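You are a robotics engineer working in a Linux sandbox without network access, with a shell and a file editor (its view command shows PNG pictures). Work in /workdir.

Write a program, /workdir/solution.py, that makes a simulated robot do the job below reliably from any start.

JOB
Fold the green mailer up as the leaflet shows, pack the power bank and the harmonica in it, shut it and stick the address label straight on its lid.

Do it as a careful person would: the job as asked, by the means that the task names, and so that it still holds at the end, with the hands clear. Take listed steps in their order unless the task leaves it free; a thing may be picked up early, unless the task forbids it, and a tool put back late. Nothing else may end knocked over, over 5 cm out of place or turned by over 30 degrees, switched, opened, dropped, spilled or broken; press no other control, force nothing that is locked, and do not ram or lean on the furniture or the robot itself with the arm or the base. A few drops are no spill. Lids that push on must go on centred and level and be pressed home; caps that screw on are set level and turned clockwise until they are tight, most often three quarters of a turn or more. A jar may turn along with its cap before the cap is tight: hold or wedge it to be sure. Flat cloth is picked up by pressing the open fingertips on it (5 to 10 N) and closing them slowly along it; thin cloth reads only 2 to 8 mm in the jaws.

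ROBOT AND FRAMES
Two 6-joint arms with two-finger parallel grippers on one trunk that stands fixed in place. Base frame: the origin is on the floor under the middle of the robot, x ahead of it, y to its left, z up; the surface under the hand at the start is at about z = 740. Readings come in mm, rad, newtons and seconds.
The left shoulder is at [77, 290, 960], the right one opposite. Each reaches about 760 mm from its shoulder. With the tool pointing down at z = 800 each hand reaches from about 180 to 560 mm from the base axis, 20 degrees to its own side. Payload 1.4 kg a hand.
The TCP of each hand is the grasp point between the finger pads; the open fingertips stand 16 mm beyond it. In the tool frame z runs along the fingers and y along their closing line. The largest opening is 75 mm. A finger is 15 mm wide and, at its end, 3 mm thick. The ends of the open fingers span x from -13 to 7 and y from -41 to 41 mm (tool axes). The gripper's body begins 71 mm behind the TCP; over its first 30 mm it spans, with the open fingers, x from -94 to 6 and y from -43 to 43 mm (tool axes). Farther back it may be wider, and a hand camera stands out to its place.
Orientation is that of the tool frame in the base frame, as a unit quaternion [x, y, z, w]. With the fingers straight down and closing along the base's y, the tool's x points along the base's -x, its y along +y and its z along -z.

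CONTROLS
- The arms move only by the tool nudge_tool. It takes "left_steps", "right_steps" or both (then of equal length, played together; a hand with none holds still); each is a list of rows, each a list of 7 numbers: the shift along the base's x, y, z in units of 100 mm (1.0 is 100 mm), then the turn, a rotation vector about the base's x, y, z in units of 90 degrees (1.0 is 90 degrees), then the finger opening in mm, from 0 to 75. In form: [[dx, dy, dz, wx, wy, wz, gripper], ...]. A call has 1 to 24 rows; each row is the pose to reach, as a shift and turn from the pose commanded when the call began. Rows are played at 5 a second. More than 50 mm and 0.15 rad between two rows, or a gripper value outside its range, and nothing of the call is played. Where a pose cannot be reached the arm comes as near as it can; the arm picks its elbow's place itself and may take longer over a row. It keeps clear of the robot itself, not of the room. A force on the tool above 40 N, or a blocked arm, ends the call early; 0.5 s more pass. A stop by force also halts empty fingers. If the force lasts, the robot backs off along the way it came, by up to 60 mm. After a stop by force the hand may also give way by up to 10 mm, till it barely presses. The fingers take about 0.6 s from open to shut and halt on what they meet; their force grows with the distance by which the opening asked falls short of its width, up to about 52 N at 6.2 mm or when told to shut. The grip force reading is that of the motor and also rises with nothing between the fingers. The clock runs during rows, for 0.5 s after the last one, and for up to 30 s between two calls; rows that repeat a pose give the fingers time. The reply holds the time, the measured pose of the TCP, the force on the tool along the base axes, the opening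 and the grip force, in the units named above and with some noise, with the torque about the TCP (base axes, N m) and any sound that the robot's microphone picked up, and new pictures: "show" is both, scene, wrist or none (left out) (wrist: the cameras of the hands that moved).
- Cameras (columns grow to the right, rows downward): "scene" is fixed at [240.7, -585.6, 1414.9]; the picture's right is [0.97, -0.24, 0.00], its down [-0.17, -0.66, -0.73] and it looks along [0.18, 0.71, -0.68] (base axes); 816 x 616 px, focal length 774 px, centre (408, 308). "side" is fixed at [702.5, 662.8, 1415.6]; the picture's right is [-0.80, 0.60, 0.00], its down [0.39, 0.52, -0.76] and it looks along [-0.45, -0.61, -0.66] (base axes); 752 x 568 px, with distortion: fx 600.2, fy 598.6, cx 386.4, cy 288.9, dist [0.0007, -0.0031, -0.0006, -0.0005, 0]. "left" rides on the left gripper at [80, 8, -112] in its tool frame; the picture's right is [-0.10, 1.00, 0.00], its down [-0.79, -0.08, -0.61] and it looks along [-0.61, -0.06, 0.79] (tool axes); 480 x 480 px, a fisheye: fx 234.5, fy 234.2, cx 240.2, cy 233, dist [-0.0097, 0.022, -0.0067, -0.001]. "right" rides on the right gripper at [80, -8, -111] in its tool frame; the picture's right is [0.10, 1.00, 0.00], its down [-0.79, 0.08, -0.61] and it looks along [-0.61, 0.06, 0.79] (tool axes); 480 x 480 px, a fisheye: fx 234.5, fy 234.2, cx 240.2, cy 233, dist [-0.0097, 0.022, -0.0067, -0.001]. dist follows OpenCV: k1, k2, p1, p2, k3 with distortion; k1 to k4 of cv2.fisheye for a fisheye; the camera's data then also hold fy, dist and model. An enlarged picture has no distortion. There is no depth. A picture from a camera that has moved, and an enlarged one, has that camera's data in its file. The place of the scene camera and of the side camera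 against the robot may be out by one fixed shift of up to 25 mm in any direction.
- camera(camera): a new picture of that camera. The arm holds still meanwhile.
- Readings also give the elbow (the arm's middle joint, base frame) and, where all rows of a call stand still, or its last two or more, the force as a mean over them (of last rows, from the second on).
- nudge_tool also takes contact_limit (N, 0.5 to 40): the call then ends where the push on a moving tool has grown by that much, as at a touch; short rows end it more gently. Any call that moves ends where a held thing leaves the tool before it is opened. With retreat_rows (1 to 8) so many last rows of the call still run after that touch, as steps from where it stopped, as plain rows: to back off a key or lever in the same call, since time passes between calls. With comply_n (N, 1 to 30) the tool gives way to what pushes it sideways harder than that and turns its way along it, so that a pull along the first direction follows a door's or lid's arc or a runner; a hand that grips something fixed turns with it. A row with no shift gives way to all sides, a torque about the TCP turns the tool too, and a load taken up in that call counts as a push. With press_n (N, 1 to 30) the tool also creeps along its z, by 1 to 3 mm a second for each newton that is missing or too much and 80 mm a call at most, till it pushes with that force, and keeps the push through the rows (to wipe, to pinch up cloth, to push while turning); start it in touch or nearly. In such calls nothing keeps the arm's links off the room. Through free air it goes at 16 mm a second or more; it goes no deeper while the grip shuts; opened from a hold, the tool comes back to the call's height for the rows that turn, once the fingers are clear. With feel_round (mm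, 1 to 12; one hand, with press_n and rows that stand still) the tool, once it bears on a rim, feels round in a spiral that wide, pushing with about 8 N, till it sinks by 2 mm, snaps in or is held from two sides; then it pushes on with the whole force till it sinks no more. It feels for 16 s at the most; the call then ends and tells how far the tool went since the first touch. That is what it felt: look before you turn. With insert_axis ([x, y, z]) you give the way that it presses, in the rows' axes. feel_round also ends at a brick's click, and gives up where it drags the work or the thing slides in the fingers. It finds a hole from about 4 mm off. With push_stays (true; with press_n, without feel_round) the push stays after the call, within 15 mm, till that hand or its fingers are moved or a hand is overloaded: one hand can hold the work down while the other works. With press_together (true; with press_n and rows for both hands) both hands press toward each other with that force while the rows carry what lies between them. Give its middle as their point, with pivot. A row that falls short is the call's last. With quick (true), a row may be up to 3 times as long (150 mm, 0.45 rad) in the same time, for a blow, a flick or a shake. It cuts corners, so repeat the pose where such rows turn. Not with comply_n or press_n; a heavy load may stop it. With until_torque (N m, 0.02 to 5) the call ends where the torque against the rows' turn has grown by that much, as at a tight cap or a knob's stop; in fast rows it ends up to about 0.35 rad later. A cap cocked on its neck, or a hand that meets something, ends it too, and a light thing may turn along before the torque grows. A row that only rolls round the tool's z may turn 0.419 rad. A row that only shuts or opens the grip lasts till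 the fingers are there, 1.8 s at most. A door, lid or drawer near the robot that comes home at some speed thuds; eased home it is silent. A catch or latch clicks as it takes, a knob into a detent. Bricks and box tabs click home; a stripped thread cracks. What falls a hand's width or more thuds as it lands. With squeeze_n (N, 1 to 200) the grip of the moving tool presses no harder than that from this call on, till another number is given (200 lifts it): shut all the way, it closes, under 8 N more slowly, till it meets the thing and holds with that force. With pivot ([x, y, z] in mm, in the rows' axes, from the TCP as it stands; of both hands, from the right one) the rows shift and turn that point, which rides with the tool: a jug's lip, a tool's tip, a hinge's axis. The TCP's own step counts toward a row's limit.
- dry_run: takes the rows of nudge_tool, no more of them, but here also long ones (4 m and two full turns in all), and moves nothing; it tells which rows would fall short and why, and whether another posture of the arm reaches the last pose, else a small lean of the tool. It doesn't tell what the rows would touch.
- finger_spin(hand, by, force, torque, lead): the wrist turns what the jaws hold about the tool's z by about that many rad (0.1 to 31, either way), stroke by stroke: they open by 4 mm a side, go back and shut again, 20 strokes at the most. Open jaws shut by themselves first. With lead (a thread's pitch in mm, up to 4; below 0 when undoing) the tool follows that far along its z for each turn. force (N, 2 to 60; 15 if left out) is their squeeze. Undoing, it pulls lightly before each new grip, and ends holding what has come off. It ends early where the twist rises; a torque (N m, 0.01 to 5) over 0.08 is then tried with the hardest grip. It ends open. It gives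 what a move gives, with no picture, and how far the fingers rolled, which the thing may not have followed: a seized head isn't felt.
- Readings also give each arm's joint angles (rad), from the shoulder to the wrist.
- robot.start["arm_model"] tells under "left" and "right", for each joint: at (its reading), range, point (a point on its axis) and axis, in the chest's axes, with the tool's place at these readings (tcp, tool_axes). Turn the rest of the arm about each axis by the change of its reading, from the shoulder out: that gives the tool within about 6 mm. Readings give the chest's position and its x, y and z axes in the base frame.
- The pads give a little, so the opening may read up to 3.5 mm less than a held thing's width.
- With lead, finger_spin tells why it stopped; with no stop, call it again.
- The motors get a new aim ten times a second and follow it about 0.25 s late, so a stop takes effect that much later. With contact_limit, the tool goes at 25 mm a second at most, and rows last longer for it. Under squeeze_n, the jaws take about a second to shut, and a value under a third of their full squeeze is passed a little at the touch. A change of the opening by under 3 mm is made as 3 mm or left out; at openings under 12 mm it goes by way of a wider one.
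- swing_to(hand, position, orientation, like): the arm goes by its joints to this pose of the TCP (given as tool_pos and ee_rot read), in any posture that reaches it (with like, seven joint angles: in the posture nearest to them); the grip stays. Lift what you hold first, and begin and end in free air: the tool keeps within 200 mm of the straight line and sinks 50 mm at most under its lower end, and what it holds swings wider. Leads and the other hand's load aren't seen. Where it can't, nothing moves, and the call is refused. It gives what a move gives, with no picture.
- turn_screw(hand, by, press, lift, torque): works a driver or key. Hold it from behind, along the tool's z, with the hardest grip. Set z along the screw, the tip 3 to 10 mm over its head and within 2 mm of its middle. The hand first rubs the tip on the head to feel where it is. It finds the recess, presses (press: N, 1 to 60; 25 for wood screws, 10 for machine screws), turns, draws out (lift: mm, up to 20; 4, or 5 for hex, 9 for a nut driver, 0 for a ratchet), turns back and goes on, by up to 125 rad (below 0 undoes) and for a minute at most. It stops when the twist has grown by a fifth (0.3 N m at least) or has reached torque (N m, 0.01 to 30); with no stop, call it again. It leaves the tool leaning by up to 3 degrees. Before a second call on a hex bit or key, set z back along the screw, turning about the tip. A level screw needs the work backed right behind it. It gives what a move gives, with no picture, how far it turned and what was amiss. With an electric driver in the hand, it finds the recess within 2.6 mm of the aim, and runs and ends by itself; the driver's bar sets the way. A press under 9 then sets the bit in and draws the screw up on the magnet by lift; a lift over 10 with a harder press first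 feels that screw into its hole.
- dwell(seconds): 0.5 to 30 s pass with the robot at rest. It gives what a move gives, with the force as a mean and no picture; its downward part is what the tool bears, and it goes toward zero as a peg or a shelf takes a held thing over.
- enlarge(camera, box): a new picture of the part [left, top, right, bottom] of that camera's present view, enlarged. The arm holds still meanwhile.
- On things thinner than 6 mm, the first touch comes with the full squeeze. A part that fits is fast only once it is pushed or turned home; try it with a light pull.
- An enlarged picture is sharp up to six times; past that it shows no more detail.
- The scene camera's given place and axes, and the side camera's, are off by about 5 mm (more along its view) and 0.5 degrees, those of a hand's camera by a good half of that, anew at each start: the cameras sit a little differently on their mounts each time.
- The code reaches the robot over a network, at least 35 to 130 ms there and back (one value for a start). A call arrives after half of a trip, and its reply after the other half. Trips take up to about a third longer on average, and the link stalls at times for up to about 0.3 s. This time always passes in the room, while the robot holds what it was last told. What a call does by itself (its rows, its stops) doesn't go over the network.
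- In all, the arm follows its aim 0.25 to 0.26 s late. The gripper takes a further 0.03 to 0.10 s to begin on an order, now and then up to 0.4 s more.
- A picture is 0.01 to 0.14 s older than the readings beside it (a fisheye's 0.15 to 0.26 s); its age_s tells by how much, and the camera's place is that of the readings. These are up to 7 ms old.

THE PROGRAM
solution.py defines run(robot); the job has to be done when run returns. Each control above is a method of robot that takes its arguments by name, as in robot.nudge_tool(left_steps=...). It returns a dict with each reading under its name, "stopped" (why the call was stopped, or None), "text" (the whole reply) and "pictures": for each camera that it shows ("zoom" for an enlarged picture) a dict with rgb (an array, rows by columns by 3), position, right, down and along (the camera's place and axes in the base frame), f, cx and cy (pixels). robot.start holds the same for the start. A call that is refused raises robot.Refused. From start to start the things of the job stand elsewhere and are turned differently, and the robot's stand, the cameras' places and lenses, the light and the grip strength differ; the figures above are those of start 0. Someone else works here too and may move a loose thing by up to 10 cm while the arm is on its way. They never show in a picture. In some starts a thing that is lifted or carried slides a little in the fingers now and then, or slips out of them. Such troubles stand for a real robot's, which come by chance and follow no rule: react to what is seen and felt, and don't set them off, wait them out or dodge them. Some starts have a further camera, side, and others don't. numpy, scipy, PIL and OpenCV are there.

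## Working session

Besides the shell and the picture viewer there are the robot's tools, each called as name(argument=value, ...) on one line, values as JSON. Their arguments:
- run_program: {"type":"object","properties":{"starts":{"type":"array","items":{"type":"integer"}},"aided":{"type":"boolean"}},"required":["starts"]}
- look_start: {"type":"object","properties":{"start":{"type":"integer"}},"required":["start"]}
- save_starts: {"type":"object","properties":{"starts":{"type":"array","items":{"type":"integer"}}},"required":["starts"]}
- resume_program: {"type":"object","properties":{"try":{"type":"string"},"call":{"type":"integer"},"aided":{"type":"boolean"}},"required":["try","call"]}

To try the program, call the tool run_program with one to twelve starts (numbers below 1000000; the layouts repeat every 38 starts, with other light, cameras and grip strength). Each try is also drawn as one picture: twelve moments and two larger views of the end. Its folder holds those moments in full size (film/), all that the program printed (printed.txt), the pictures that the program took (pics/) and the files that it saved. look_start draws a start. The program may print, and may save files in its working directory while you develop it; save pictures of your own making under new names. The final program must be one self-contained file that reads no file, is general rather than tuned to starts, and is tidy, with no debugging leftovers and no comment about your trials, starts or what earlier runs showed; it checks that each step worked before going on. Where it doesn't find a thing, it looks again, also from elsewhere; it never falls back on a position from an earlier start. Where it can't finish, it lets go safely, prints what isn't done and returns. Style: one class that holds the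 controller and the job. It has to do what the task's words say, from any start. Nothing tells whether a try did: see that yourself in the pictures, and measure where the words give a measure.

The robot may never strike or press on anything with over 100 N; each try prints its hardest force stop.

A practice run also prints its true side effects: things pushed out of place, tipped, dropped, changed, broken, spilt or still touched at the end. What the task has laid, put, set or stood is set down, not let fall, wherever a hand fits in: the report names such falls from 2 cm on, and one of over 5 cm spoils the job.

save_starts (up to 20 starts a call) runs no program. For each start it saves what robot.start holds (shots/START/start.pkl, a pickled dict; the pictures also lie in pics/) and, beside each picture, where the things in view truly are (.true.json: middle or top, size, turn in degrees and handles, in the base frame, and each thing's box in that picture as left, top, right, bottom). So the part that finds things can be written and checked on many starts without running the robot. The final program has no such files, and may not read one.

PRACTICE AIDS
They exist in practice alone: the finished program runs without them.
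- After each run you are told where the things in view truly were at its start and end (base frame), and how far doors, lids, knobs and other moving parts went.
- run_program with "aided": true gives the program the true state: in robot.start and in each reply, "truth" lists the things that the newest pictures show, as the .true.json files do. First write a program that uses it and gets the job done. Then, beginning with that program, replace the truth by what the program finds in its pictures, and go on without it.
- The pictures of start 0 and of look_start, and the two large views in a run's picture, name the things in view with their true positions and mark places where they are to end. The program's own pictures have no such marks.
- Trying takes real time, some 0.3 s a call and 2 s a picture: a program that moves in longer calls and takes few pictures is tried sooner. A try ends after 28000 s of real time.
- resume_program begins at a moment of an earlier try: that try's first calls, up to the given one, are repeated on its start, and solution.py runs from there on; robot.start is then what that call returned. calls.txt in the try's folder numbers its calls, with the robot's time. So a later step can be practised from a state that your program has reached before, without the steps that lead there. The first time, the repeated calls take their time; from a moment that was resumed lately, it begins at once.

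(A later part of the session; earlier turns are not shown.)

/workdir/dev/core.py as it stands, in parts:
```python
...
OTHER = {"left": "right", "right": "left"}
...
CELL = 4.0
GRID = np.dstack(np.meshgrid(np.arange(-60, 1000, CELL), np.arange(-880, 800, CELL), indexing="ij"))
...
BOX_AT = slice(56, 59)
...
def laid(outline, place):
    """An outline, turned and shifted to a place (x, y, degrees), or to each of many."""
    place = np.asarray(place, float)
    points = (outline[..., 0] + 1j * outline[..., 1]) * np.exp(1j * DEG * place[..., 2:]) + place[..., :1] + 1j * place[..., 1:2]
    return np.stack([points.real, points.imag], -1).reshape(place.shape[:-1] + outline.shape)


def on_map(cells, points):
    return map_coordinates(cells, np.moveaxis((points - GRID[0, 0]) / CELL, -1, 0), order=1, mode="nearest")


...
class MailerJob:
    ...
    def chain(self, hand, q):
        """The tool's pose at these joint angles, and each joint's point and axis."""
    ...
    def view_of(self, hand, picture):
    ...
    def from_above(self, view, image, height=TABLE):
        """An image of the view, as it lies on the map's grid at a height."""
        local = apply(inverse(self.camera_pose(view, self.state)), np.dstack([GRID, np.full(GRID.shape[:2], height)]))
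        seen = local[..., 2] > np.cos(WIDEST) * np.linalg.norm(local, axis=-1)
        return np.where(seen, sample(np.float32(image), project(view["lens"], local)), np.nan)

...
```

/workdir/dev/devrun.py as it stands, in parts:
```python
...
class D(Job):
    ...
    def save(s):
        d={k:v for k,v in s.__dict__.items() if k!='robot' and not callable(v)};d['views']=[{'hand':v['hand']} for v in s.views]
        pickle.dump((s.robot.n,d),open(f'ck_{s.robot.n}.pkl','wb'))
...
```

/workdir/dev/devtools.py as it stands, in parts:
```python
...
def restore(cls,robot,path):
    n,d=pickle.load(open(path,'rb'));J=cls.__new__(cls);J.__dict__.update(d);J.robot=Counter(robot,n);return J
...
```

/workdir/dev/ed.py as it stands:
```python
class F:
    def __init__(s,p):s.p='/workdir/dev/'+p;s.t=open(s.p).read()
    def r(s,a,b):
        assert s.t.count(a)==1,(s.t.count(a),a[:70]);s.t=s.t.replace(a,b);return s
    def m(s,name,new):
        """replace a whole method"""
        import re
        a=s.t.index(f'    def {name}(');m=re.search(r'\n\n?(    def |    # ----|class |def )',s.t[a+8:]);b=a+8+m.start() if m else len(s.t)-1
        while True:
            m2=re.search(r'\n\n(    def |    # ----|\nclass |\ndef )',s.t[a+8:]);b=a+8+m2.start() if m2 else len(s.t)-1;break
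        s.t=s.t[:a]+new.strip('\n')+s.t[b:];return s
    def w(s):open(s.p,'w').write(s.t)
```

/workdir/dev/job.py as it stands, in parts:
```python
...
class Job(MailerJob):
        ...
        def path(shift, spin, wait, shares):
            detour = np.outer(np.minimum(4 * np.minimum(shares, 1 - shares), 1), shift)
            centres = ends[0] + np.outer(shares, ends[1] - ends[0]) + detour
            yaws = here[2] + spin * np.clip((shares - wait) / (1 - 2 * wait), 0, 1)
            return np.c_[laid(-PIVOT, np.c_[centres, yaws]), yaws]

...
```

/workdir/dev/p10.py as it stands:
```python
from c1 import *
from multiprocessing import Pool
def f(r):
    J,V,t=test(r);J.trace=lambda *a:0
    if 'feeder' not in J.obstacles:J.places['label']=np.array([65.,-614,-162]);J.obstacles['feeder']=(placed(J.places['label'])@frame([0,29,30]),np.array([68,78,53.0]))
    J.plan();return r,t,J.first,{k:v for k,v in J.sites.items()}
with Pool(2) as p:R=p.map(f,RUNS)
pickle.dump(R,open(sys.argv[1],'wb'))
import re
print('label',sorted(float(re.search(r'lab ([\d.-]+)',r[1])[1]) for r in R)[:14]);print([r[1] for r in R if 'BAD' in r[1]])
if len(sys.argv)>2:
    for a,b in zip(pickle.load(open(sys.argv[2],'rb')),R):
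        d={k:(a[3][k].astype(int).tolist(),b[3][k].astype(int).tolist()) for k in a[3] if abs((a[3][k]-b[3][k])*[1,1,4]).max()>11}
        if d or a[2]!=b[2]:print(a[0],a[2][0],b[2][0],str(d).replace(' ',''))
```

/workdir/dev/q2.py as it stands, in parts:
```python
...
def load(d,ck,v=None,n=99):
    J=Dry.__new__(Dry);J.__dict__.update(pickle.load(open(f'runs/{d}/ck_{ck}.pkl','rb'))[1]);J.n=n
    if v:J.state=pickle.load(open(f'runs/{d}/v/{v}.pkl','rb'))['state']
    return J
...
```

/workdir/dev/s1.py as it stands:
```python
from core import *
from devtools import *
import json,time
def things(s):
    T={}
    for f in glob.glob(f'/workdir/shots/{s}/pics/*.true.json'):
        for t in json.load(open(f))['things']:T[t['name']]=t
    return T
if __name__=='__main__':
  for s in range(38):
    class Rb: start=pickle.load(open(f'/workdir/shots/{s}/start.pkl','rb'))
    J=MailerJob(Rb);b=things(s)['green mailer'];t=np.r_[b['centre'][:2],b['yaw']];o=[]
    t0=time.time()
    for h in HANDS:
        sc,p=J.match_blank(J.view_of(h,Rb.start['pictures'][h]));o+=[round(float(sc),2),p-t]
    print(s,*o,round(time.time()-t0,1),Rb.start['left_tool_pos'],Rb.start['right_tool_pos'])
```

```bash
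cd /workdir/runs; for r in 077_start208 076_start246 072_start158 072_start171; do echo == $r; grep -A14 "STEP crease the back" $r/log.txt | head -16 | cut -c1-170; done; grep -n "^PINS" -A6 ../dev/job.py; sed -n 71,93p ../dev/job.py
```

```text
== 077_start208
#295 t572 STEP crease the back wall
#301 see [402.5  18.0 -96.9] moved [-0.6 -1.5  0.0] {back:34,Rfrontear:-35,Router:-2,Rtop:2,Lfrontear:-35,Lbackear:16,Lwing:25} 0.86 [160, 156] ERR [ 8.5 -2.0  0.1] TRUE{
#309 see [402.8  19.3 -96.9] moved [ 0.3  1.3 -0.0] {back:34,Rfrontear:-39,Router:-2,Rtop:2,Lfrontear:-35,Lbackear:16,Lwing:25} 0.79 [146] ERR [ 8.8 -0.7  0.0] TRUE{'back
     40.68 0.64 1.5 err [ 1.8 -0.2 -1.0] {Rwing:3,Louter:5,Lfrontear:-38,Lbackear:16,back:46,Lwing:26} box(0, -9, 0, 5)
     61.6 -1.43 1.61 err [-0.5 -4.1 -4.2] {Rwing:7,Louter:6,Lbackear:16,Lfrontear:-38,lid:2,back:63} box(0, -9, 0, 7)
     78.33 -1.86 1.36 err [-0.7 -3.5 -6.8] {Linner:2,Rwing:8,Ltop:2,Louter:4,Lbackear:16,Lfrontear:-38,lid:4,Lwing:26} box(0, -9, 0, 7)
     95.06 3.34 1.02 err [ 0.8  3.6 -4.3] {Linner:2,Rwing:8,Ltop:2,Louter:3,Lbackear:16,Lfrontear:-38,lid:5,Lwing:26,back:96} box(0, -13, -1, 8)
     111.8 -3.99 1.62 err [ 1.7 -3.1 -3.2] {Ltop:2,Louter:-4,Lbackear:16,lid:6,Lfrontear:-38,Lwing:26,back:98} box(1, -13, -1, 1)
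     128.53 -1.05 0.91 err [ 1.8 -1.3  0.0] {Linner:2,Ltop:2,Louter:-5,lid:6,Lbackear:9,Lfrontear:-38,Rfrontear:-37,Lwing:26,back:106} box(1, -13, -1, 1)
     145.27 11.27 0.72 err [-1.9  3.2 12.0] {back:130,Lbackear:2,lid:2,Lfrontear:-38,Lwing:26} box(1, -13, -1, 0)
     145.27 5.37 2.74 err [-1.2 -1.4  8.2] {back:135,lid:2,Lfrontear:-38,Lwing:26} box(1, -13, -1, 0)
     162.0 16.65 3.71 err [-1.6  0.3 18.1] {Rbackear:-5,back:139,Lbackear:-4,lid:2,Lfrontear:-38,Lwing:26} box(1, -13, -1, 0)
     162.0 13.08 6.71 err [-1.2 -2.6 15.5] {Rbackear:-9,back:142,Lbackear:-9,lid:2,Lfrontear:-38,Lwing:26} box(1, -13, -1, 0)
     162.0 10.26 9.06 err [-0.8 -4.4 13.2] {Rbackear:-15,back:144,Lbackear:-15,lid:2,Lwing:26,Lfrontear:-38} box(1, -13, -1, 0)
     162.0 8.1 10.91 err [-0.6 -5.9 11.5] {Rbackear:-20,back:146,Lbackear:-20,lid:2,Lwing:26} box(1, -13, -1, 0)
== 076_start246
#567 t1035 STEP crease the back wall
#573 see [ 401.4   -8.8 -101.5] moved [-0.4 -1.6  0.1] {back:32,Rfrontear:-36,Router:-2,Rtop:2,Rinner:3,Lfrontear:-36,Lbackear:19,Linner:2,Lwing:28} 0.91 [187, 188] ERR [
#581 see [ 401.5   -7.1 -101.5] moved [0.1 1.7 0.0] {back:31,lid:3,Rfrontear:-40,Rbackear:-3,Router:-2,Rtop:2,Rinner:2,Rwing:-2,Lfrontear:-36,Lbackear:19,Linner:2,Lwing:2
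     37.32 3.02 1.5 err [ 1.1  1.2 -2.9] {Rwing:2,Louter:5,Lbackear:19,Lfrontear:-38,back:44,Lwing:28} box(1, -6, 0, 5)
     58.1 -2.22 2.04 err [-1.1 -4.9 -3.6] {Rwing:6,Louter:6,Lbackear:19,Lfrontear:-38,lid:2,back:61} box(1, -5, 0, 7)
     78.88 -2.47 1.64 err [-0.1 -3.7 -5.7] {Linner:2,Rwing:9,Ltop:2,Louter:4,Lbackear:19,Lfrontear:-38,lid:4,Lwing:28} box(1, -5, 0, 8)
     95.5 1.28 1.2 err [-0.6  1.6 -3.9] {Rwing:3,Lbackear:19,Lfrontear:-38,lid:5,Lwing:28} box(2, -6, -1, 0)
     112.13 -2.03 1.43 err [ 0.4 -1.1 -2.8] {Linner:2,Ltop:3,Louter:-6,Lbackear:19,lid:7,Lfrontear:-38,Lwing:28,back:100} box(1, -6, -1, 1)
     128.75 0.28 1.07 err [ 0.3 -1.0  1.7] {Linner:2,Ltop:2,Louter:-5,lid:7,Lbackear:9,Rfrontear:-38,Lfrontear:-38,Lwing:28,back:109} box(2, -6, -1, 1)
     145.38 12.36 1.12 err [-5.1  6.6 10.6] {Louter:-2,back:133,Lbackear:3,lid:2,Lfrontear:-38} box(2, -6, -1, 0)
     145.38 8.0 3.34 err [-4.2  3.4  7.6] {Rbackear:-2,back:136,lid:2,Lfrontear:-38} box(2, -6, -1, 0)
     145.38 5.22 4.78 err [-5.0  0.7  6.2] {Rbackear:-3,back:138,Lbackear:-2,lid:2,Lfrontear:-38} box(2, -6, -1, 0)
     162.0 17.27 5.72 err [-4.4  5.2 16.6] {Rbackear:-9,back:141,Lbackear:-9,lid:2,Lwing:28} box(2, -6, -1, 0)
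     162.0 12.14 8.83 err [-3.1  0.7 13.0] {Rbackear:-15,back:144,Lbackear:-15,lid:2,Lwing:28} box(2, -6, -1, 0)
     162.0 8.78 11.01 err [-1.9 -2.1 10.6] {Rbackear:-21,back:146,Lbackear:-21,lid:2,Lwing:28} box(2, -6, -1, 0)
== 072_start158
#236 t436 STEP crease the back wall
#242 see [398.0   1.5 -89.3] moved [-2.3 -0.9  0.1] {back:35,Rfrontear:-36,Rinner:3,Lfrontear:-39,Lbackear:14,Ltop:-2,Linner:4,Lwing:30} 0.97 [193, 172] ERR [-12.0  -0.5 
#247 see [399.7   2.6 -89.4] moved [ 1.7  1.1 -0.1] {back:35,Rfrontear:-39,Rinner:3,Rwing:-2,Lfrontear:-39,Lbackear:14,Ltop:-2,Linner:4,Lwing:30} 0.98 [180] ERR [-10.3   
     41.36 1.23 1.5 err [ 2.2  0.1 -1.5] {Rwing:3,Louter:5,Lfrontear:-37,Lbackear:16,back:45} box(0, 10, 0, 5)
     62.16 -1.83 1.72 err [ 1.7 -3.9 -3.1] {Rwing:6,Louter:5,Lbackear:16,Lfrontear:-37,lid:2,back:62} box(0, 10, 0, 7)
     78.8 -0.69 1.39 err [ 2.1 -2.0 -5.3] {Rwing:10,Ltop:2,Louter:5,Lbackear:16,Lfrontear:-37,lid:3,Lwing:32,back:80} box(0, 10, 0, 7)
     95.44 3.96 1.27 err [ 4.2  4.3 -6.2] {Linner:2,Rwing:9,Ltop:2,Louter:4,Lbackear:15,Lfrontear:-37,lid:4} box(0, 5, -2, 7)
     112.08 -5.94 1.98 err [ 1.7 -4.8 -4.3] {Rwing:2,Ltop:2,Louter:-3,Lbackear:15,lid:6,Lfrontear:-37,Lwing:31,back:106} box(1, 4, -2, 1)
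     128.72 -1.1 0.91 err [ 1.3  0.5 -2.5] {Linner:2,Rwing:2,Ltop:2,Louter:-5,lid:6,Lbackear:10,Lfrontear:-37,Rfrontear:-37,Lwing:31,back:120} box(1, 4, -2, 1)
     145.36 13.77 0.71 err [-0.8  3.5 15.1] {Rwing:2,Louter:-2,back:126,Lbackear:4,lid:2,Lfrontear:-37} box(1, 4, -2, 0)
     145.36 3.69 3.19 err [-0.7 -4.4  8.5] {Rwing:2,back:135,lid:2,Lfrontear:-37,Lwing:31} box(1, 4, -2, 0)
     162.0 16.56 3.85 err [-0.8 -1.9 18.9] {Rbackear:-4,Rwing:2,back:139,Lbackear:-4,lid:2,Lfrontear:-37,Lwing:31} box(1, 4, -2, 0)
     162.0 13.25 6.84 err [-0.7 -4.9 16.7] {Rbackear:-8,Rwing:2,back:141,Lbackear:-8,lid:2,Lfrontear:-37,Lwing:31} box(1, 4, -2, 0)
     162.0 10.68 9.22 err [-0.2 -6.7 14.6] {Rbackear:-13,Rwing:2,back:144,Lbackear:-14,lid:2,Lfrontear:-37,Lwing:31} box(1, 4, -2, 0)
     162.0 8.16 11.14 err [-0.4 -8.7 12.8] {Rbackear:-19,Rwing:2,back:146,Lbackear:-19,lid:2,Rfrontear:-37} box(1, 4, -2, 0)
== 072_start171
#275 t533 STEP crease the back wall
#281 see [404.0 103.0 -85.9] moved [ 0.6 -1.0  0.0] {back:35,Rfrontear:-35,Router:-2,Rinner:3,Lfrontear:-39,Lbackear:16,Louter:-2,Ltop:3,Lwing:23} 0.98 [159, 141] ERR [-0
#286 see [403.3 104.5 -85.8] moved [-0.6  1.5  0.1] {back:35,lid:2,Rfrontear:-40,Rbackear:-2,Rinner:2,Lfrontear:-39,Lbackear:16,Louter:-2,Ltop:3,Lwing:23} 0.99 [151] ERR 
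     41.57 0.0 1.5 err [2.1 1.4 1.2] {Rwing:3,Louter:5,Lbackear:16,Lfrontear:-38,back:48,Lwing:24} box(1, 1, 0, 5)
     62.33 0.34 1.5 err [ 0.4 -1.1 -2.8] {Rwing:6,Louter:5,Lbackear:16,Lfrontear:-38,lid:2,back:63} box(1, 1, 0, 7)
     78.95 -3.31 1.56 err [-0.0 -5.0 -7.3] {Rwing:8,Ltop:2,Louter:4,Lbackear:16,Lfrontear:-38,lid:4,Lwing:24,back:82} box(1, 1, 0, 7)
     95.56 7.94 0.97 err [ 1.2  8.4 -5.6] {Linner:2,Rwing:8,Ltop:2,Louter:2,Lbackear:16,Lfrontear:-38,lid:4,Lwing:24} box(1, 1, 0, 7)
     95.56 -5.87 2.4 err [-1.0 -5.4 -6.2] {Rwing:3,Lbackear:16,Lfrontear:-38,lid:5,Lwing:24,back:96}
     112.17 0.07 1.34 err [ 0.5  1.2 -3.1] {Ltop:2,Louter:-4,Lbackear:16,lid:6,Lfrontear:-38,Lwing:24,back:108}
     128.78 -1.16 1.35 err [-1.2 -0.3 -1.5] {Linner:2,Ltop:2,Louter:-5,lid:6,Lbackear:8,Lfrontear:-38,Rfrontear:-38,Lwing:24,back:124}
     145.39 13.73 1.14 err [-4.3  6.9 12.1] {Louter:-2,back:131,Lbackear:3,lid:2,Lfrontear:-38}
     145.39 7.12 3.61 err [-3.8  2.1  7.6] {back:136,lid:2,Lfrontear:-38}
     145.39 4.28 4.9 err [-4.4 -0.6  6.1] {Rbackear:-2,back:137,Lbackear:-2,lid:2,Lfrontear:-38}
     162.0 16.88 5.67 err [-4.3  3.5 16.9] {Rbackear:-7,back:140,Lbackear:-7,lid:2,Lwing:24}
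     162.0 12.99 8.71 err [-3.8  0.6 13.9] {Rbackear:-12,back:143,Lbackear:-12,lid:2,Lwing:24}
8:PINS = {"middle": ((15, 2), (-15, 16, -12)), "base": ((45, 32), (-25, 28, -10)), "flap": ((195, 0), (-90, 20, -10))}
9-# Where a hand waits and looks at the mailer, and where it takes a second look.
10-READY, NEARER = ((235, -40, 140), -80, 15, -15), ((145, -70, 185), -80, 10, -15)
11-# The point about which the flat blank turns in the least room.
12-PIVOT = np.array([0.0, 46.0])
13-# The room that a stage needs if the right hand does it: left, right, near, far, lowest height, in the mailer's frame.
14-ROOM = {
    def press(self, hand, pose, force):
        """Sets the shut fingers down at a pose and bears on it."""
        self.move(hand, frame(UP * 8) @ pose, opening=0, step=15)
        self.settle(hand, 1.5)
        self.play({hand: self.track(hand, [pose], 3, push=-2 * UP) + [(pose, 0, -f * UP) for f in (4, force / 2, force)]}, False)
        self.load[hand] = force

    def ease(self, hand, *poses, step=12):
        """Takes the push off the hand where it is, then goes on through the poses."""
        here = self.goal[hand] = self.tip(hand)
        rows = [(here, self.grip[hand], -self.load[hand] * share * UP) for share in (0.5, 0.15, 0)]
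        self.load[hand] = 0
        self.play({hand: rows + self.track(hand, poses, step)}, False)

    def hold(self, hand, point, attitude, force=18, over=75, height=CARD):
        pose = self.at(hand, (*point, height), *attitude)
        self.move(hand, frame(UP * over) @ pose, opening=0)
        self.press(hand, pose, force)

    def let_go(self, hand, over=75):
        self.ease(hand, frame(UP * 15) @ self.tip(hand), frame(UP * over) @ self.goal[hand])
        self.ready(hand)
```

View /workdir/runs/077_start246/film.png

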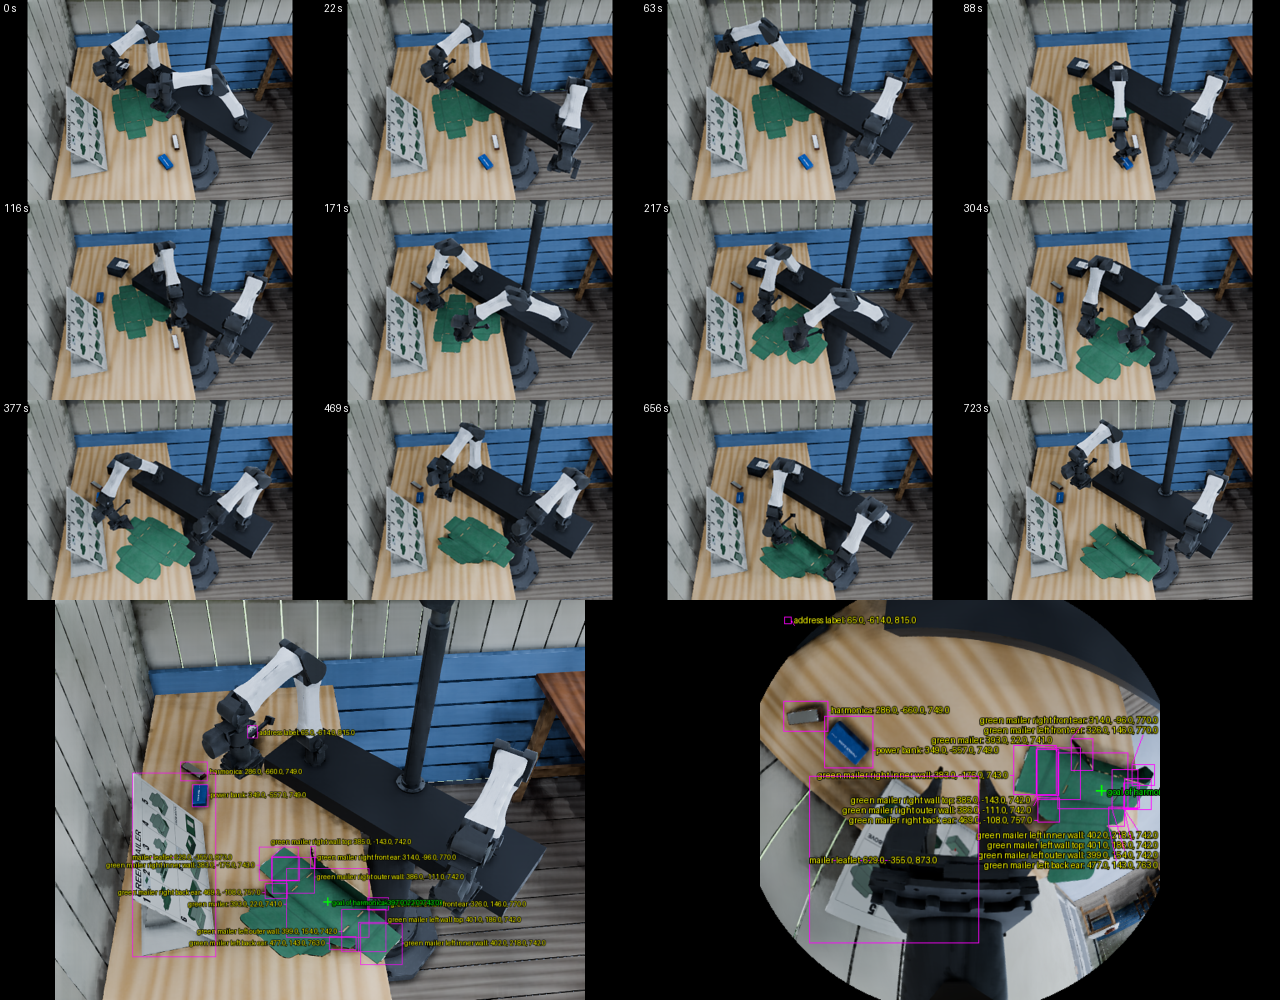

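```bash
cd /workdir/dev; sed -n 13,24p job.py; sed -n 246,270p job.py; sed -n 318,384p job.py; grep -n "site\|plan" ../runs/077_start246/log.txt ../runs/077_start208/log.txt | cut -c1-250
```

```text
# The room that a stage needs if the right hand does it: left, right, near, far, lowest height, in the mailer's frame.
ROOM = {
    "back": [(-226, 226, -60, 60, 0), (-156, 156, -118, 210, 0), (-90, 90, 210, 286, 0), (156, 275, 95, 225, 0),
             (150, 290, 225, 270, 20), (230, 320, -10, 270, 42), (320, 355, 110, 180, 72)],
    "walls": [(-226, 226, -60, 60, 0), (-160, 160, -118, 170, 0), (-226, 226, 60, 130, 14), (-285, 285, -110, 185, 32),
              (150, 265, 185, 250, 80), (-142, 142, 170, 240, 100)],
    "side": [(-226, 226, -60, 60, 0), (226, 272, -40, 10, 0), (272, 355, -40, 68, 22), (275, 345, -140, -105, 70),
             (-142, 142, 60, 200, 120)],
    "lid": [(-105, 105, -60, 60, 0), (-280, 280, -75, 70, 62), (-142, 142, 60, 200, 120)],
}


    def chart(self, views):
        """Finds the table's top, the leaflet, the label on its feeder and the things to pack."""
        self.table_colour = {hand: self.learn_table([view for view in self.views if view["hand"] == hand]) for hand in HANDS}
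        table, white = (self.evidence(views, kind, TABLE) for kind in ("table", "white"))
        blank = distance_from(drawn([laid(outline, self.state[BOX_AT]) for outline in BLANK]))
        uncovered = np.where(blank < 8, 0, np.maximum(table, table / 4))
        top = drawn([best_rectangle(uncovered, laid(PIVOT, self.state[BOX_AT]))])
        self.table = distance_from(1 - top) - distance_from(top)
        layers = [(table, [rectangle(-215, 215, -24, -4)], []), ((white - table) / 2, [rectangle(-210, 210, 4, 36)], []),
                  (table, [rectangle(x, x + 24, -12, 8) for x in (-249, 225)], [])]
        score, leaflet = best_place(layers, range(-180, 1, 2), (self.table > 40) & (blank > 10))
        self.trace("leaflet", None, score, leaflet)
        self.behind = self.rear = np.zeros_like(top)
        if score > 0.3:
            self.behind, self.rear = (drawn([laid(rectangle(-x, x, 0, 400), leaflet)]) for x in (222, 900))
            leaning = placed(leaflet) @ frame(axes=turn(np.array([62 * DEG, 0, 0]))) @ frame([0, 140, -40])
            self.obstacles["leaflet"] = (leaning, np.array([224, 180, 44.0]))
        for name in ("label", *ITEMS):
            if not self.spot(name, views):
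                self.search(name)

    def footprint(self, name, margin=0.0):
        outline = rectangle(-60 - margin, 60 + margin, -20 - margin, 100 + margin) if name == "label" else self.outline(name, margin + 3)
        return laid(outline, self.places[name])

    def ease_of(self, hand, pose, opening):
        """How much room the arm has in a pose, to its joints' ends (degrees) and to the things around."""
        q, miss = self.motors_for(hand, pose, self.joints[hand])
        limits, balls = self.model[hand]["range"], self.arm_balls(hand, q, opening)
        gap = min(block_gaps(block, balls)[0].min() for block in self.blocks(hand))
        to_end = np.minimum(q - limits[:, 0], limits[:, 1] - q).min() / DEG - 1
        return min(to_end, q[2] / DEG - 50, gap) - max(miss - 1, 0)

    def site(self, stage, hand, x, before):
        """The mailer's best place for a stage that a hand does, its cost, and the cells that the stage takes up."""
        zones = [(rectangle(*zone[:4]) * [SIDE[hand], 1], zone[4]) for zone in ROOM[stage]]
        points = np.array([(*(a + s * (b - a)), z) for outline, z in zones for a, b in zip(outline, np.roll(outline, 1, 0))
                           for s in np.arange(0, 1, 40 / max(np.linalg.norm(b - a), 40))])
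        places = np.stack(np.meshgrid(x + np.arange(-40, 81, 10), np.arange(-220, 181, 10), np.arange(-102, -77, 3)), -1).reshape(-1, 3)
        flat = laid(points[:, :2], places)
        balls = np.c_[flat.reshape(-1, 2), np.tile(points[:, 2] + TABLE, len(places)), np.zeros(flat[..., 0].size)]
        cost = shortfall(places[:, 0], x, 16) + ((places[:, 0] - x) / 50) ** 2 + (places[:, 1] / 110) ** 2 + (places[:, 1] / 165) ** 8
        cost += ((places[:, 2] + 90) / 7) ** 2 + (((places - before)[:, :2] / 160) ** 2).sum(1)
        for block in self.obstacles.values():
            cost += shortfall(block_gaps(block, balls)[0].reshape(len(places), -1).min(1), 10, 6)
        borne = np.vstack([rectangle(-110, 110, -60, 60), rectangle(-205, 205, -15, 15)])
        cost += shortfall(on_map(self.table, laid(borne, places)).min(1), 10, 8)
        best = cost.argmin()
        return places[best].astype(float), cost[best], drawn([laid(outline, places[best]) for outline, z in zones if z < 30])

    def plan(self):
        """Chooses where each stage is done, and the hand that starts the back wall."""
        before, _, self.needed = self.site("walls", "right", 400, [400, 0, 0])
        choices = {hand: self.site("back", hand, 345, before) for hand in HANDS}
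        self.first = min(HANDS, key=lambda hand: choices[hand][1] + 2 * (hand == "right"))
        self.sites = {"walls": before, "back": choices[self.first][0]}
        self.needed |= choices[self.first][2]
        for hand in HANDS:
            before, _, taken = self.site("side", hand, 395, before)
            self.sites[hand], self.needed = before, self.needed | taken
        self.sites["lid"] = self.site("lid", "right", 390, before)[0]
        self.trace("plan", None, self.first, *self.sites.values())

    def route(self, goal):
        """Places, in small steps, by which the flat blank gets to a goal without touching anything."""
        def path(shift, spin, wait, shares):
            detour = np.outer(np.minimum(4 * np.minimum(shares, 1 - shares), 1), shift)
            centres = ends[0] + np.outer(shares, ends[1] - ends[0]) + detour
            yaws = here[2] + spin * np.clip((shares - wait) / (1 - 2 * wait), 0, 1)
            return np.c_[laid(-PIVOT, np.c_[centres, yaws]), yaws]

        def cost(choice):
            places = path(*choice, np.linspace(0, 1, 25)[1:])
            points, centres = laid(rim, places), laid(PIVOT, places)
            return (shortfall(on_map(room, points).min(1), 22, 6) + 0.3 * (on_map(items, points).min(1) < 15)
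                    + shortfall(on_map(self.table, points).min(1), 0, 50) + shortfall(points[..., 0].min(1), 110, 15)
                    + shortfall(centres[:, 0], 340, 40) + shortfall(-centres[:, 0], -480, 40) + (centres[:, 1] / 300) ** 2
                    ).mean() + np.linalg.norm(choice[0]) / 200 + abs(choice[1]) / 90 + choice[2] / 5

        here = self.state[BOX_AT]
        ends, spin = laid(PIVOT, [here, goal]), wrapped(goal[2] - here[2])
        rim = np.array([a + s * (b - a) for outline in BLANK for a, b in zip(outline, np.roll(outline, 1, 0)) for s in (0, 0.5)])
        blocked = self.behind | drawn([self.footprint("label")])
        room = distance_from(blocked) - distance_from(1 - blocked)
        items = distance_from(drawn(map(self.footprint, ITEMS)))
        size = min((np.linalg.norm(ends[1] - ends[0]) + 4 * abs(spin)) / 250, 1) ** 2
        best = min((((x * size, y * size), angle, wait) for x in range(-120, 121, 30) for y in range(-180, 181, 30)
                    for angle in (spin, spin - 360 * np.sign(spin)) for wait in (0, 0.25)), key=cost)
        length = np.linalg.norm(ends[1] - ends[0]) + 4 * np.linalg.norm(best[0]) + 3 * abs(best[1]) / (1 - 2 * best[2])
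        self.trace("route", None, best[0], best[1], best[2], cost(best))
        return path(*best, np.linspace(0, 1, int(length / 9) + 3))

../runs/077_start246/log.txt:16:#29 t66 plan left [400.0  20.0 -93.0] [365.0 -40.0 -90.0] [395.0 -10.0 -90.0] [395.0 -10.0 -90.0] [390.0 -10.0 -90.0]
../runs/077_start208/log.txt:16:#29 t66 plan left [400.0  20.0 -96.0] [365.0 -50.0 -90.0] [395.0 -10.0 -90.0] [395.0 -10.0 -90.0] [390.0 -20.0 -90.0]
```

```bash
cd /workdir/dev; cat > /tmp/t1.py <<'EOF'
import sys,pickle,glob
sys.path.insert(0,'/workdir/dev')
import numpy as np,cv2
from job import *
out=[]
for r in ('077_start246','077_start208','076_start246'):
    f=sorted(glob.glob(f'/workdir/runs/{r}/ck_*.pkl'),key=lambda s:int(s.split('_')[-1][:-4]))[0]
    n,d=pickle.load(open(f,'rb'));print(r,n,d['sites'],[k for k in d if 'table' in k or k in('rear','behind')])
    T=d['table'];print(T.shape,GRID[0,0],GRID[-1,-1])
    for s in ('walls',):
        p=d['sites'][s];pts=laid(np.array([[-195,0],[-120,0],[-224,0],[-195,-55],[-45,32],[-60,-58],[-100,-58]]),p);print(pts.round(),on_map(T,pts).round())
EOF
python /tmp/t1.py
```

```text
077_start246 189 {'walls': array([400.,  20., -93.]), 'back': array([365., -40., -90.]), 'left': array([395., -10., -90.]), 'right': array([395., -10., -90.]), 'lid': array([390., -10., -90.])} ['table_colour', 'table', 'behind', 'rear']
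(265, 420) [ -60. -880.] [996. 796.]
[[410. 215.]
 [406. 140.]
 [412. 244.]
 [355. 218.]
 [434.  63.]
 [345.  83.]
 [347. 123.]] [ 24.  70.   6. -21. 142.  63.  38.]
077_start208 188 {'walls': array([400.,  20., -96.]), 'back': array([365., -50., -90.]), 'left': array([395., -10., -90.]), 'right': array([395., -10., -90.]), 'lid': array([390., -20., -90.])} ['table_colour', 'table', 'behind', 'rear']
(265, 420) [ -60. -880.] [996. 796.]
[[420. 214.]
 [413. 139.]
 [423. 243.]
 [366. 220.]
 [437.  61.]
 [349.  86.]
 [353. 126.]] [ 26.  68.   9. -21. 139.  58.  33.]
076_start246 441 {'walls': array([ 400.,  -10., -102.]), 'back': array([ 345., -100.,  -93.]), 'left': array([405., -50., -90.]), 'right': array([405., -50., -90.]), 'lid': array([400., -60., -90.])} ['table_colour', 'table', 'behind', 'rear']
(265, 420) [ -60. -880.] [996. 796.]
[[441. 181.]
 [425. 107.]
 [447. 209.]
 [387. 192.]
 [441.  27.]
 [356.  61.]
 [364. 100.]] [ 68. 105.  54.  22. 170.  86.  65.]
```

```bash
cd /workdir/dev; sed -n 228,243p core.py; sed -n 825,847p core.py; cat > /tmp/t2.py <<'EOF'
import sys,pickle,glob
sys.path.insert(0,'/workdir/dev')
import numpy as np,cv2
from job import *
from devtools import *
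import c1
print(open('/workdir/dev/c1.py').read()[:1500])
EOF
python /tmp/t2.py; ls ../runs/077_start246/v | sort -n | tr '\n' ' '
```

```text
def best_rectangle(evidence, centre):
    """The outline of the rectangle round a point that takes in the most of a map's evidence."""
    steps, middle, best = np.arange(-1440, 1441, 8.0), 180, (-np.inf, None)
    for yaw in range(90):
        points = laid(np.dstack(np.meshgrid(steps, steps, indexing="ij")), (*centre, yaw))
        cells, spans = sample(evidence, (points - GRID[0, 0])[..., ::-1] / CELL), [(middle - 20, middle + 20)] * 2
        for axis in (0, 1, 0, 1):
            sums = np.nan_to_num(np.moveaxis(cells, axis, 0)[:, slice(*spans[1 - axis])], nan=-0.1).sum(1).cumsum()
            spans[axis] = sums[:middle].argmin(), middle + sums[middle:].argmax()
        if (score := sums[spans[1][1]] - sums[spans[1][0]]) > best[0]:
            best = score, laid(rectangle(*steps[np.ravel(spans)] + 4), (*centre, yaw))
    return best[1]


    def from_above(self, view, image, height=TABLE):
        """An image of the view, as it lies on the map's grid at a height."""
        local = apply(inverse(self.camera_pose(view, self.state)), np.dstack([GRID, np.full(GRID.shape[:2], height)]))
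        seen = local[..., 2] > np.cos(WIDEST) * np.linalg.norm(local, axis=-1)
        return np.where(seen, sample(np.float32(image), project(view["lens"], local)), np.nan)

    def evidence(self, views, kind, height):
        """How much the views agree, for each cell at a height, that it has a kind of colour (from -1 to 1)."""
        total, weight = 0, 0.1
        for view in views:
            votes = self.from_above(view, np.where(view["masked"], np.nan, 2 * self.colour(view, kind) - 1), height)
            eye = self.camera_pose(view, self.state)[:3, 3]
            steep = np.isfinite(votes) / (1 + ((GRID - eye[:2]) ** 2).sum(2) / (eye[2] - height) ** 2)
            total, weight = total + steep * np.nan_to_num(votes), weight + steep
        return total / weight

    def learn_table(self, views):
        """Takes the table's colour, as one camera shows it, from a ring round the flat blank."""
        gap = distance_from(drawn([laid(outline, self.state[BOX_AT]) for outline in BLANK]))
        colours = np.array([[self.from_above(view, view[key])[(gap > 8) & (gap < 50)] for view in views]
                            for key in ("warmth", "tint", "light")]).reshape(3, -1)
        return np.median(colours[:, colours[2] > 62], 1)

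"""offline survey: rebuilds the estimate from the saved survey looks and charts"""
import sys,glob,os,time
from job import *
from devtools import *
from s1 import things
def surveyed(run):
    run='/workdir/runs/'+run;ck=sorted(glob.glob(run+'/ck_*.pkl'))[0]
    class Rb: start=None;Refused=Exception
    J=restore(Job,Rb,ck);ns=sorted(int(f[:-4]) for f in os.listdir(run+'/v'))
    D=[pickle.load(open(f'{run}/v/{n}.pkl','rb')) for n in ns[:9]]
    J.state=D[-1]['state'].copy() if 'state' in D[-1] else J.state
    V=[]
    for d in D[:8]:
        h=d['hand'];J.joints[h]=d['joints'];J.way[h]=d['way'];J.grip[h]=d['grip']
        if 'other' in d:J.joints[OTHER[h]],J.grip[OTHER[h]]=d['other']
        else:J.joints[OTHER[h]]=J.motors_for(OTHER[h],J.above(OTHER[h],290,340,950,180),J.joints[OTHER[h]])[0]
        J.read_tool=lambda h:J.chain(h,d['joints'])[0]
        V.append(J.view_of(h,dict(d['lens'],rgb=d['rgb'])))
    J.state=D[7]['state'].copy();J.views=[V[0],V[1],V[4],V[5]];J.places={};J.obstacles={}
    return J,V
RUNS=[os.path.basename(r) for r in sorted(glob.glob('/workdir/runs/06[3-9]_*')+glob.glob('/workdir/runs/0[7-9]?_*')) if os.path.exists(r+'/v/21.pkl')]
def test(run):
    J,V=surveyed(run);s=int(run.split('start')[1])%38;sc={};J.trace=lambda t,h,v,*a:sc.__setitem__(t,round(float(v),2));J.search=lambda n:J.places.__setitem__(n,np.array([400,-400,0.]))
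    J.chart(V);T=things(s);T['label']=T.get('address label',dict(centre=[65,-614],yaw=-162));o=''
    for n,p in J.places
4.pkl 6.pkl 9.pkl 11.pkl 14.pkl 16.pkl 19.pkl 21.pkl 24.pkl 26.pkl 28.pkl 32.pkl 34.pkl 38.pkl 52.pkl 57.pkl 60.pkl 71.pkl 91.pkl 92.pkl 112.pkl 113.pkl 132.pkl 133.pkl 154.pkl 155.pkl 159.pkl 161.pkl 163.pkl 165.pkl 167.pkl 169.pkl 171.pkl 173.pkl 175.pkl 177.pkl 179.pkl 181.pkl 183.pkl 185.pkl 188.pkl 189.pkl 194.pkl 220.pkl 232.pkl 237.pkl 238.pkl 260.pkl 261.pkl 269.pkl 287.pkl 292.pkl 293.pkl 301.pkl 316.pkl 318.pkl 334.pkl 336.pkl 352.pkl 354.pkl 
```

```bash
cd /workdir/dev; export OMP_NUM_THREADS=1; cat > /tmp/t3.py <<'EOF'
import sys,pickle,glob
sys.path.insert(0,'/workdir/dev')
import numpy as np,cv2
from job import *
from devtools import *
from PIL import Image
run='/workdir/runs/077_start246'
class Rb: start=None;Refused=Exception
J=restore(Job,Rb,run+'/ck_287.pkl')
ims=[]
for n in (260,292,316):
    d=pickle.load(open(f'{run}/v/{n}.pkl','rb'));h=d['hand'];J.joints[h]=d['joints'];J.way[h]=d['way'];J.grip[h]=d['grip'];J.joints[OTHER[h]],J.grip[OTHER[h]]=d['other']
    J.read_tool=lambda h:J.chain(h,d['joints'])[0]
    v=J.view_of(h,dict(d['lens'],rgb=d['rgb']))
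    top=np.dstack([J.from_above(v,d['rgb'][...,k]) for k in range(3)]);top=np.nan_to_num(top).astype(np.uint8)
    top[abs(J.table)<3]=(255,0,0)
    for p in laid(np.array([[-195,0]]),J.state[BOX_AT]):
        c=((p-GRID[0,0])/CELL).astype(int);top[c[0]-1:c[0]+2,c[1]-1:c[1]+2]=(255,0,255)
    ims.append(top[60:200,150:330][::-1,::-1]);print(h)
Image.fromarray(cv2.resize(np.hstack(ims),None,fx=2.6,fy=2.6)).save('/tmp/t3.png')
EOF
python /tmp/t3.py
```

```text
left
left
right
```

View /tmp/t3.png

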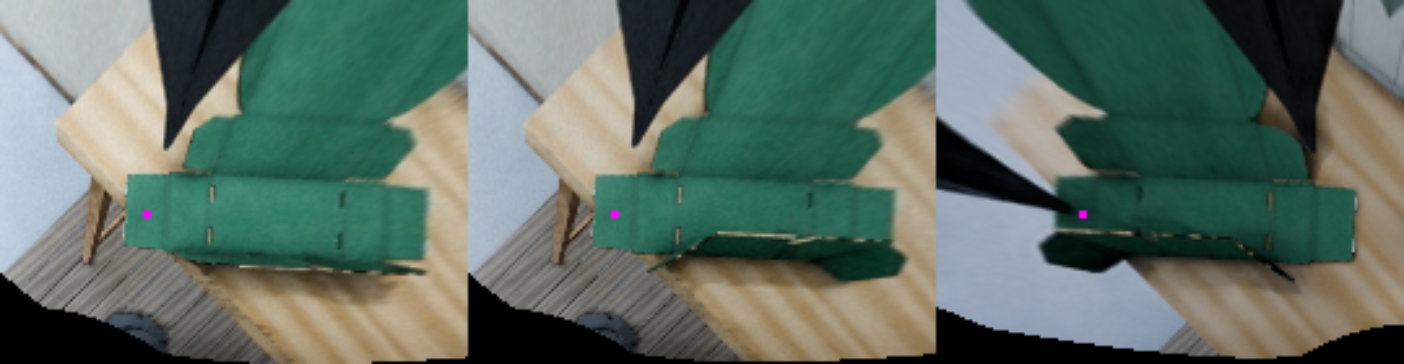

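```bash
cd /workdir/dev; export OMP_NUM_THREADS=1 OPENBLAS_NUM_THREADS=1; cat > /tmp/t4.py <<'EOF'
import sys,pickle,glob,inspect,textwrap
sys.path.insert(0,'/workdir/dev')
import numpy as np
import job
from job import *
from devtools import *
class Rb: start=None;Refused=Exception
src=textwrap.dedent(inspect.getsource(Job.site))
for run in ('077_start246','077_start208','076_start246','076_start208'):
    run='/workdir/runs/'+run
    f=sorted(glob.glob(run+'/ck_*.pkl'),key=lambda s:int(s.split('_')[-1][:-4]))[0]
    J=restore(Job,Rb,f)
    for m in (10,22,30,38):
        g=dict(job.__dict__);exec(src.replace('.min(1), 10, 8)',f'.min(1), {m}, 8)'),g)
        p,c,_=g['site'](J,'walls','right',400,[400,0,0])
        print(run[-12:],m,p,round(c,1),on_map(J.table,laid(np.array([[-195,0],[-185,20]]),p)).round())
EOF
python /tmp/t4.py; grep -n "TROUBLE" ../runs/076_start208/log.txt | head -3; grep "see" ../runs/076_start208/log.txt | tail -4 | cut -c1-120; sed -n 677,687p job.py
```

```text
077_start246 10 [400.0  20.0 -93.0] 0.6 [24.0 46.0]
077_start246 22 [400.0  10.0 -96.0] 1.3 [38.0 60.0]
077_start246 30 [400.0  10.0 -99.0] 1.7 [47.0 69.0]
077_start246 38 [400.0   0.0 -99.0] 2.5 [53.0 75.0]
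077_start208 10 [400.0  20.0 -96.0] 0.8 [26.0 48.0]
077_start208 22 [400.0  10.0 -99.0] 1.8 [40.0 63.0]
077_start208 30 [400.0  10.0 -99.0] 2.5 [40.0 63.0]
077_start208 38 [ 400.0    0.0 -102.0] 3.0 [56.0 78.0]
076_start246 10 [400.0  20.0 -93.0] 0.6 [24.0 46.0]
076_start246 22 [400.0  10.0 -96.0] 1.3 [38.0 60.0]
076_start246 30 [400.0  10.0 -99.0] 1.7 [47.0 69.0]
076_start246 38 [400.0   0.0 -99.0] 2.5 [53.0 75.0]
076_start208 10 [400.0  20.0 -96.0] 0.8 [27.0 49.0]
076_start208 22 [400.0  10.0 -99.0] 1.8 [42.0 64.0]
076_start208 30 [400.0  10.0 -99.0] 2.3 [42.0 64.0]
076_start208 38 [ 400.0    0.0 -102.0] 3.0 [57.0 79.0]
199:#419 t784 TROUBLE the left hand cannot reach [570.0 110.0 822.0]
204:#442 t823 TROUBLE the left hand cannot reach [570.0 111.0 823.0]
209:#463 t860 TROUBLE the left hand cannot reach [572.0 111.0 822.0]
#442 see [ 414.0   -9.2 -106.0] moved [ 0.8 -1.3 -0.1] {back:78,tuck:2,Rbackear:84,Router:-2,Rtop:2,Lfrontear:-39,Lbacke
#456 see [ 414.7   -8.1 -105.9] moved [0.6 1.1 0.1] {back:79,tuck:3,Rbackear:84,Router:-2,Rtop:2,Lfrontear:-39,Lbackear:
#463 see [ 416.6  -10.0 -105.6] moved [ 2.0 -1.9  0.3] {back:78,tuck:3,Rbackear:84,Router:-2,Rtop:2,Lfrontear:-39,Lbacke
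#477 see [ 416.6   -8.3 -105.8] moved [-0.0  1.7 -0.2] {back:79,tuck:2,Rbackear:84,Router:-2,Rtop:3,Lfrontear:-38,Lbacke
    def crease_ear(self, hand, wall):
        paths = {"back": [(-20, 140, 75, 9, -90, 46, 2), (10, 140, 75, 8, -95, 44, 5), (40, 140, 75, 7, -95, 48, 0),
                          (70, 140, 75, 5, -105, 48, -16), (100, 140, 75, 5, -118, 46, -28), (125, 140, 74, 5, -130, 36, -38),
                          (150, 140, 73, 5, -138, 28, -42), (168, 140, 73, 5, -130, 18, -48)],
                 "front": [(-20, 140, -75, 12, -138, -8, -28), (10, 140, -75, 8, -140, -2, -32), (40, 140, -75, 5, -135, 12, -32),
                           (70, 140, -75, 5, -135, 26, -30), (100, 140, -75, 5, -135, 36, -22), (125, 140, -74, 5, -138, 36, -10),
                           (150, 140, -73, 5, -148, 36, 2), (168, 140, -73, 5, -152, 30, 12)]}
        name = f"{hand} {wall} ear"
        enter = 175 if wall == "back" and self.fold(name) < 25 else None
        self.sweep(hand, name, name, paths[wall], 165, 0.5, 2.5, 15, enter)
```

```bash
cd /workdir/dev; export OMP_NUM_THREADS=1 OPENBLAS_NUM_THREADS=1; python - <<'EOF'
from ed import F
F('job.py').r('"flap": ((195, 0), (-90, 20, -10))','"flap": ((190, 12), (-90, 20, -10))').r('.min(1), 10, 8)','.min(1), 22, 8)').w()
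EOF
(timeout 500 python m3.py 067_start132 > /tmp/m3a.txt 2>&1 &) ; timeout 500 python m2.py 4 > /tmp/m2.txt 2>&1; grep -c . /tmp/m2.txt; grep -i "sweep_back\|steady" /tmp/m2.txt | cut -c1-150; tail -1 /tmp/m2.txt; ls -t *.pkl /tmp/*.pkl | head -5; timeout 400 python p10.py /tmp/p_new.pkl $(ls -t /tmp/p*.pkl *.pkl 2>/dev/null | grep -v p_new | head -1) 2>&1 | cut -c1-220 | tail -20; tail -2 /tmp/m3a.txt
```

```text
38
  sweep_back:619 l:left wing -5 ([-16,6,-36],[103,160,86])
  sweep_back:619 r:lid -5 ([-85,-36,-81],[102,48,132])
  sweep_back:619 r:tuck -13 ([-80,-18,-182],[102,48,132])
  sweep_back:619 r:right wing -4 ([-21,-4,-28],[104,170,72])
The mailer is folded, packed, shut and labelled.
/tmp/plan1.pkl
/tmp/plan0.pkl
/tmp/ev.pkl
/tmp/c4.pkl
fits007.pkl
label [0.18, 0.2, 0.2, 0.22, 0.23, 0.63, 0.64, 0.64, 0.65, 0.65, 0.66, 0.66, 0.67, 0.7]
['066_start103 x256 y-644..736 leaf 0.76 lab 0.66 pow 0.72 har 0.70 BAD[-18.0  -5.0  -2.0]', '066_start79 x240 y-788..580 leaf 0.84 lab 0.82 BAD[ 21.0 -10.0   4.0] pow 0.87 har 0.82', '066_start82 x120 y-736..632 leaf 0.
063_start0 l l {'walls':([390,120,-93],[400,110,-87])}
063_start26 l l {'walls':([380,150,-96],[420,140,-90])}
064_start64 l l {'walls':([380,150,-96],[400,140,-87])}
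066_start108 l l {'walls':([400,80,-93],[400,70,-87])}
066_start84 l l {'walls':([400,80,-90],[400,70,-87])}
066_start86 l l {'walls':([400,90,-93],[400,90,-90])}
066_start95 l l {'walls':([390,110,-93],[400,100,-87])}
067_start130 l l {'walls':([370,130,-90],[390,120,-81])}
067_start132 l l {'back':([365,-40,-90],[375,-30,-93])}
067_start138 l l {'walls':([400,80,-93],[410,70,-90])}
067_start150 l l {'walls':([400,90,-93],[400,90,-90])}
072_start152 l l {'walls':([380,130,-93],[400,120,-87])}
072_start160 l l {'walls':([400,80,-90],[400,70,-87])}
072_start162 l l {'walls':([400,90,-93],[400,90,-90])}
072_start163 l l {'walls':([400,110,-93],[410,110,-87])}
072_start171 l l {'walls':([390,90,-93],[400,100,-87])}
072_start178 l l {'walls':([390,150,-96],[400,140,-90])}
076_start208 l l {'back':([365,-50,-90],[365,-60,-93]),'lid':([400,-20,-90],[400,-40,-90])}
  take_label:1081 r:platform -132 [559,-342,104]
The mailer is folded, packed, shut and labelled.
```

```bash
cd /workdir/dev; export OMP_NUM_THREADS=1 OPENBLAS_NUM_THREADS=1; ls -la /tmp/plan*.pkl /tmp/p_new.pkl; diff <(sed -n '/def site/,/def plan/p' job_v14.py) <(sed -n '/def site/,/def plan/p' job.py); python - <<'EOF'
import pickle,numpy as np
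A={r[0]:r for r in pickle.load(open('/tmp/plan0.pkl','rb'))};B=pickle.load(open('/tmp/p_new.pkl','rb'))
for b in B:
    if b[0] not in A:continue
    a=A[b[0]]
    d={k:(a[3][k].astype(int).tolist(),b[3][k].astype(int).tolist()) for k in a[3] if abs((a[3][k]-b[3][k])*[1,1,4]).max()>11}
    if d or a[2]!=b[2]:print(a[0],a[2][0],b[2][0],str(d).replace(' ',''))
EOF
grep -h " plan " ../runs/072_start{152,160,162,163,171,178}/log.txt ../runs/067_start130/log.txt | cut -c1-150
```

```text
-rw-r--r-- 1 agent agent 24909 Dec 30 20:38 /tmp/p_new.pkl
-rw-r--r-- 1 agent agent 24053 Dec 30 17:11 /tmp/plan0.pkl
-rw-r--r-- 1 agent agent 24053 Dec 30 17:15 /tmp/plan1.pkl
13c13,14
<         cost += shortfall(on_map(self.table, laid(rectangle(-215, 215, -60, 60), places)).min(1), 10, 8)
---
>         borne = np.vstack([rectangle(-110, 110, -60, 60), rectangle(-205, 205, -15, 15)])
>         cost += shortfall(on_map(self.table, laid(borne, places)).min(1), 22, 8)
067_start132 l l {'walls':([400,0,-102],[400,30,-99]),'back':([425,-10,-93],[375,-30,-93]),'left':([405,-50,-90],[405,-10,-90]),'right':([405,-40,-93],[395,-20,-90]),'lid':([400,-60,-90],[400,-20,-90])}
076_start208 l l {'walls':([400,-10,-102],[400,10,-99]),'back':([425,-40,-90],[365,-60,-93]),'left':([415,-60,-90],[405,-30,-90]),'right':([405,-60,-93],[405,-30,-90]),'lid':([400,-70,-90],[400,-40,-90])}
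076_start246 l l {'walls':([410,10,-102],[400,20,-96]),'back':([355,-70,-99],[365,-50,-90]),'left':([405,-50,-90],[405,-10,-90]),'right':([405,-50,-90],[395,-20,-90]),'lid':([400,-60,-90],[400,-20,-90])}
#22 t48 plan left [400.0 120.0 -87.0] [325.0   0.0 -90.0] [395.0  70.0 -90.0] [ 385.0   90.0 -102.0] [390.0 120.0 -90.0]
#22 t47 plan left [400.0  70.0 -87.0] [345.0  20.0 -87.0] [395.0  20.0 -90.0] [395.0  10.0 -90.0] [390.0   0.0 -90.0]
#22 t48 plan left [400.0  90.0 -90.0] [345.0  20.0 -90.0] [395.0  30.0 -90.0] [395.0 160.0 -90.0] [390.0  90.0 -90.0]
#22 t49 plan left [410.0 110.0 -87.0] [355.0  40.0 -90.0] [395.0  60.0 -90.0] [395.0 170.0 -96.0] [390.0 110.0 -90.0]
#22 t48 plan left [400.0 100.0 -87.0] [355.0  30.0 -90.0] [395.0  30.0 -90.0] [395.0  10.0 -90.0] [390.0   0.0 -90.0]
#79 t160 plan left [400.0 100.0 -87.0] [345.0  30.0 -90.0] [395.0  30.0 -90.0] [395.0  10.0 -90.0] [390.0   0.0 -90.0]
#22 t48 plan left [400.0 140.0 -90.0] [345.0  40.0 -90.0] [395.0  40.0 -90.0] [395.0 -20.0 -93.0] [390.0  30.0 -93.0]
#22 t47 plan left [390.0 120.0 -81.0] [315.0 -30.0 -87.0] [395.0  40.0 -90.0] [395.0  10.0 -90.0] [390.0  10.0 -90.0] [np.float64(4.463225800601457), 
```

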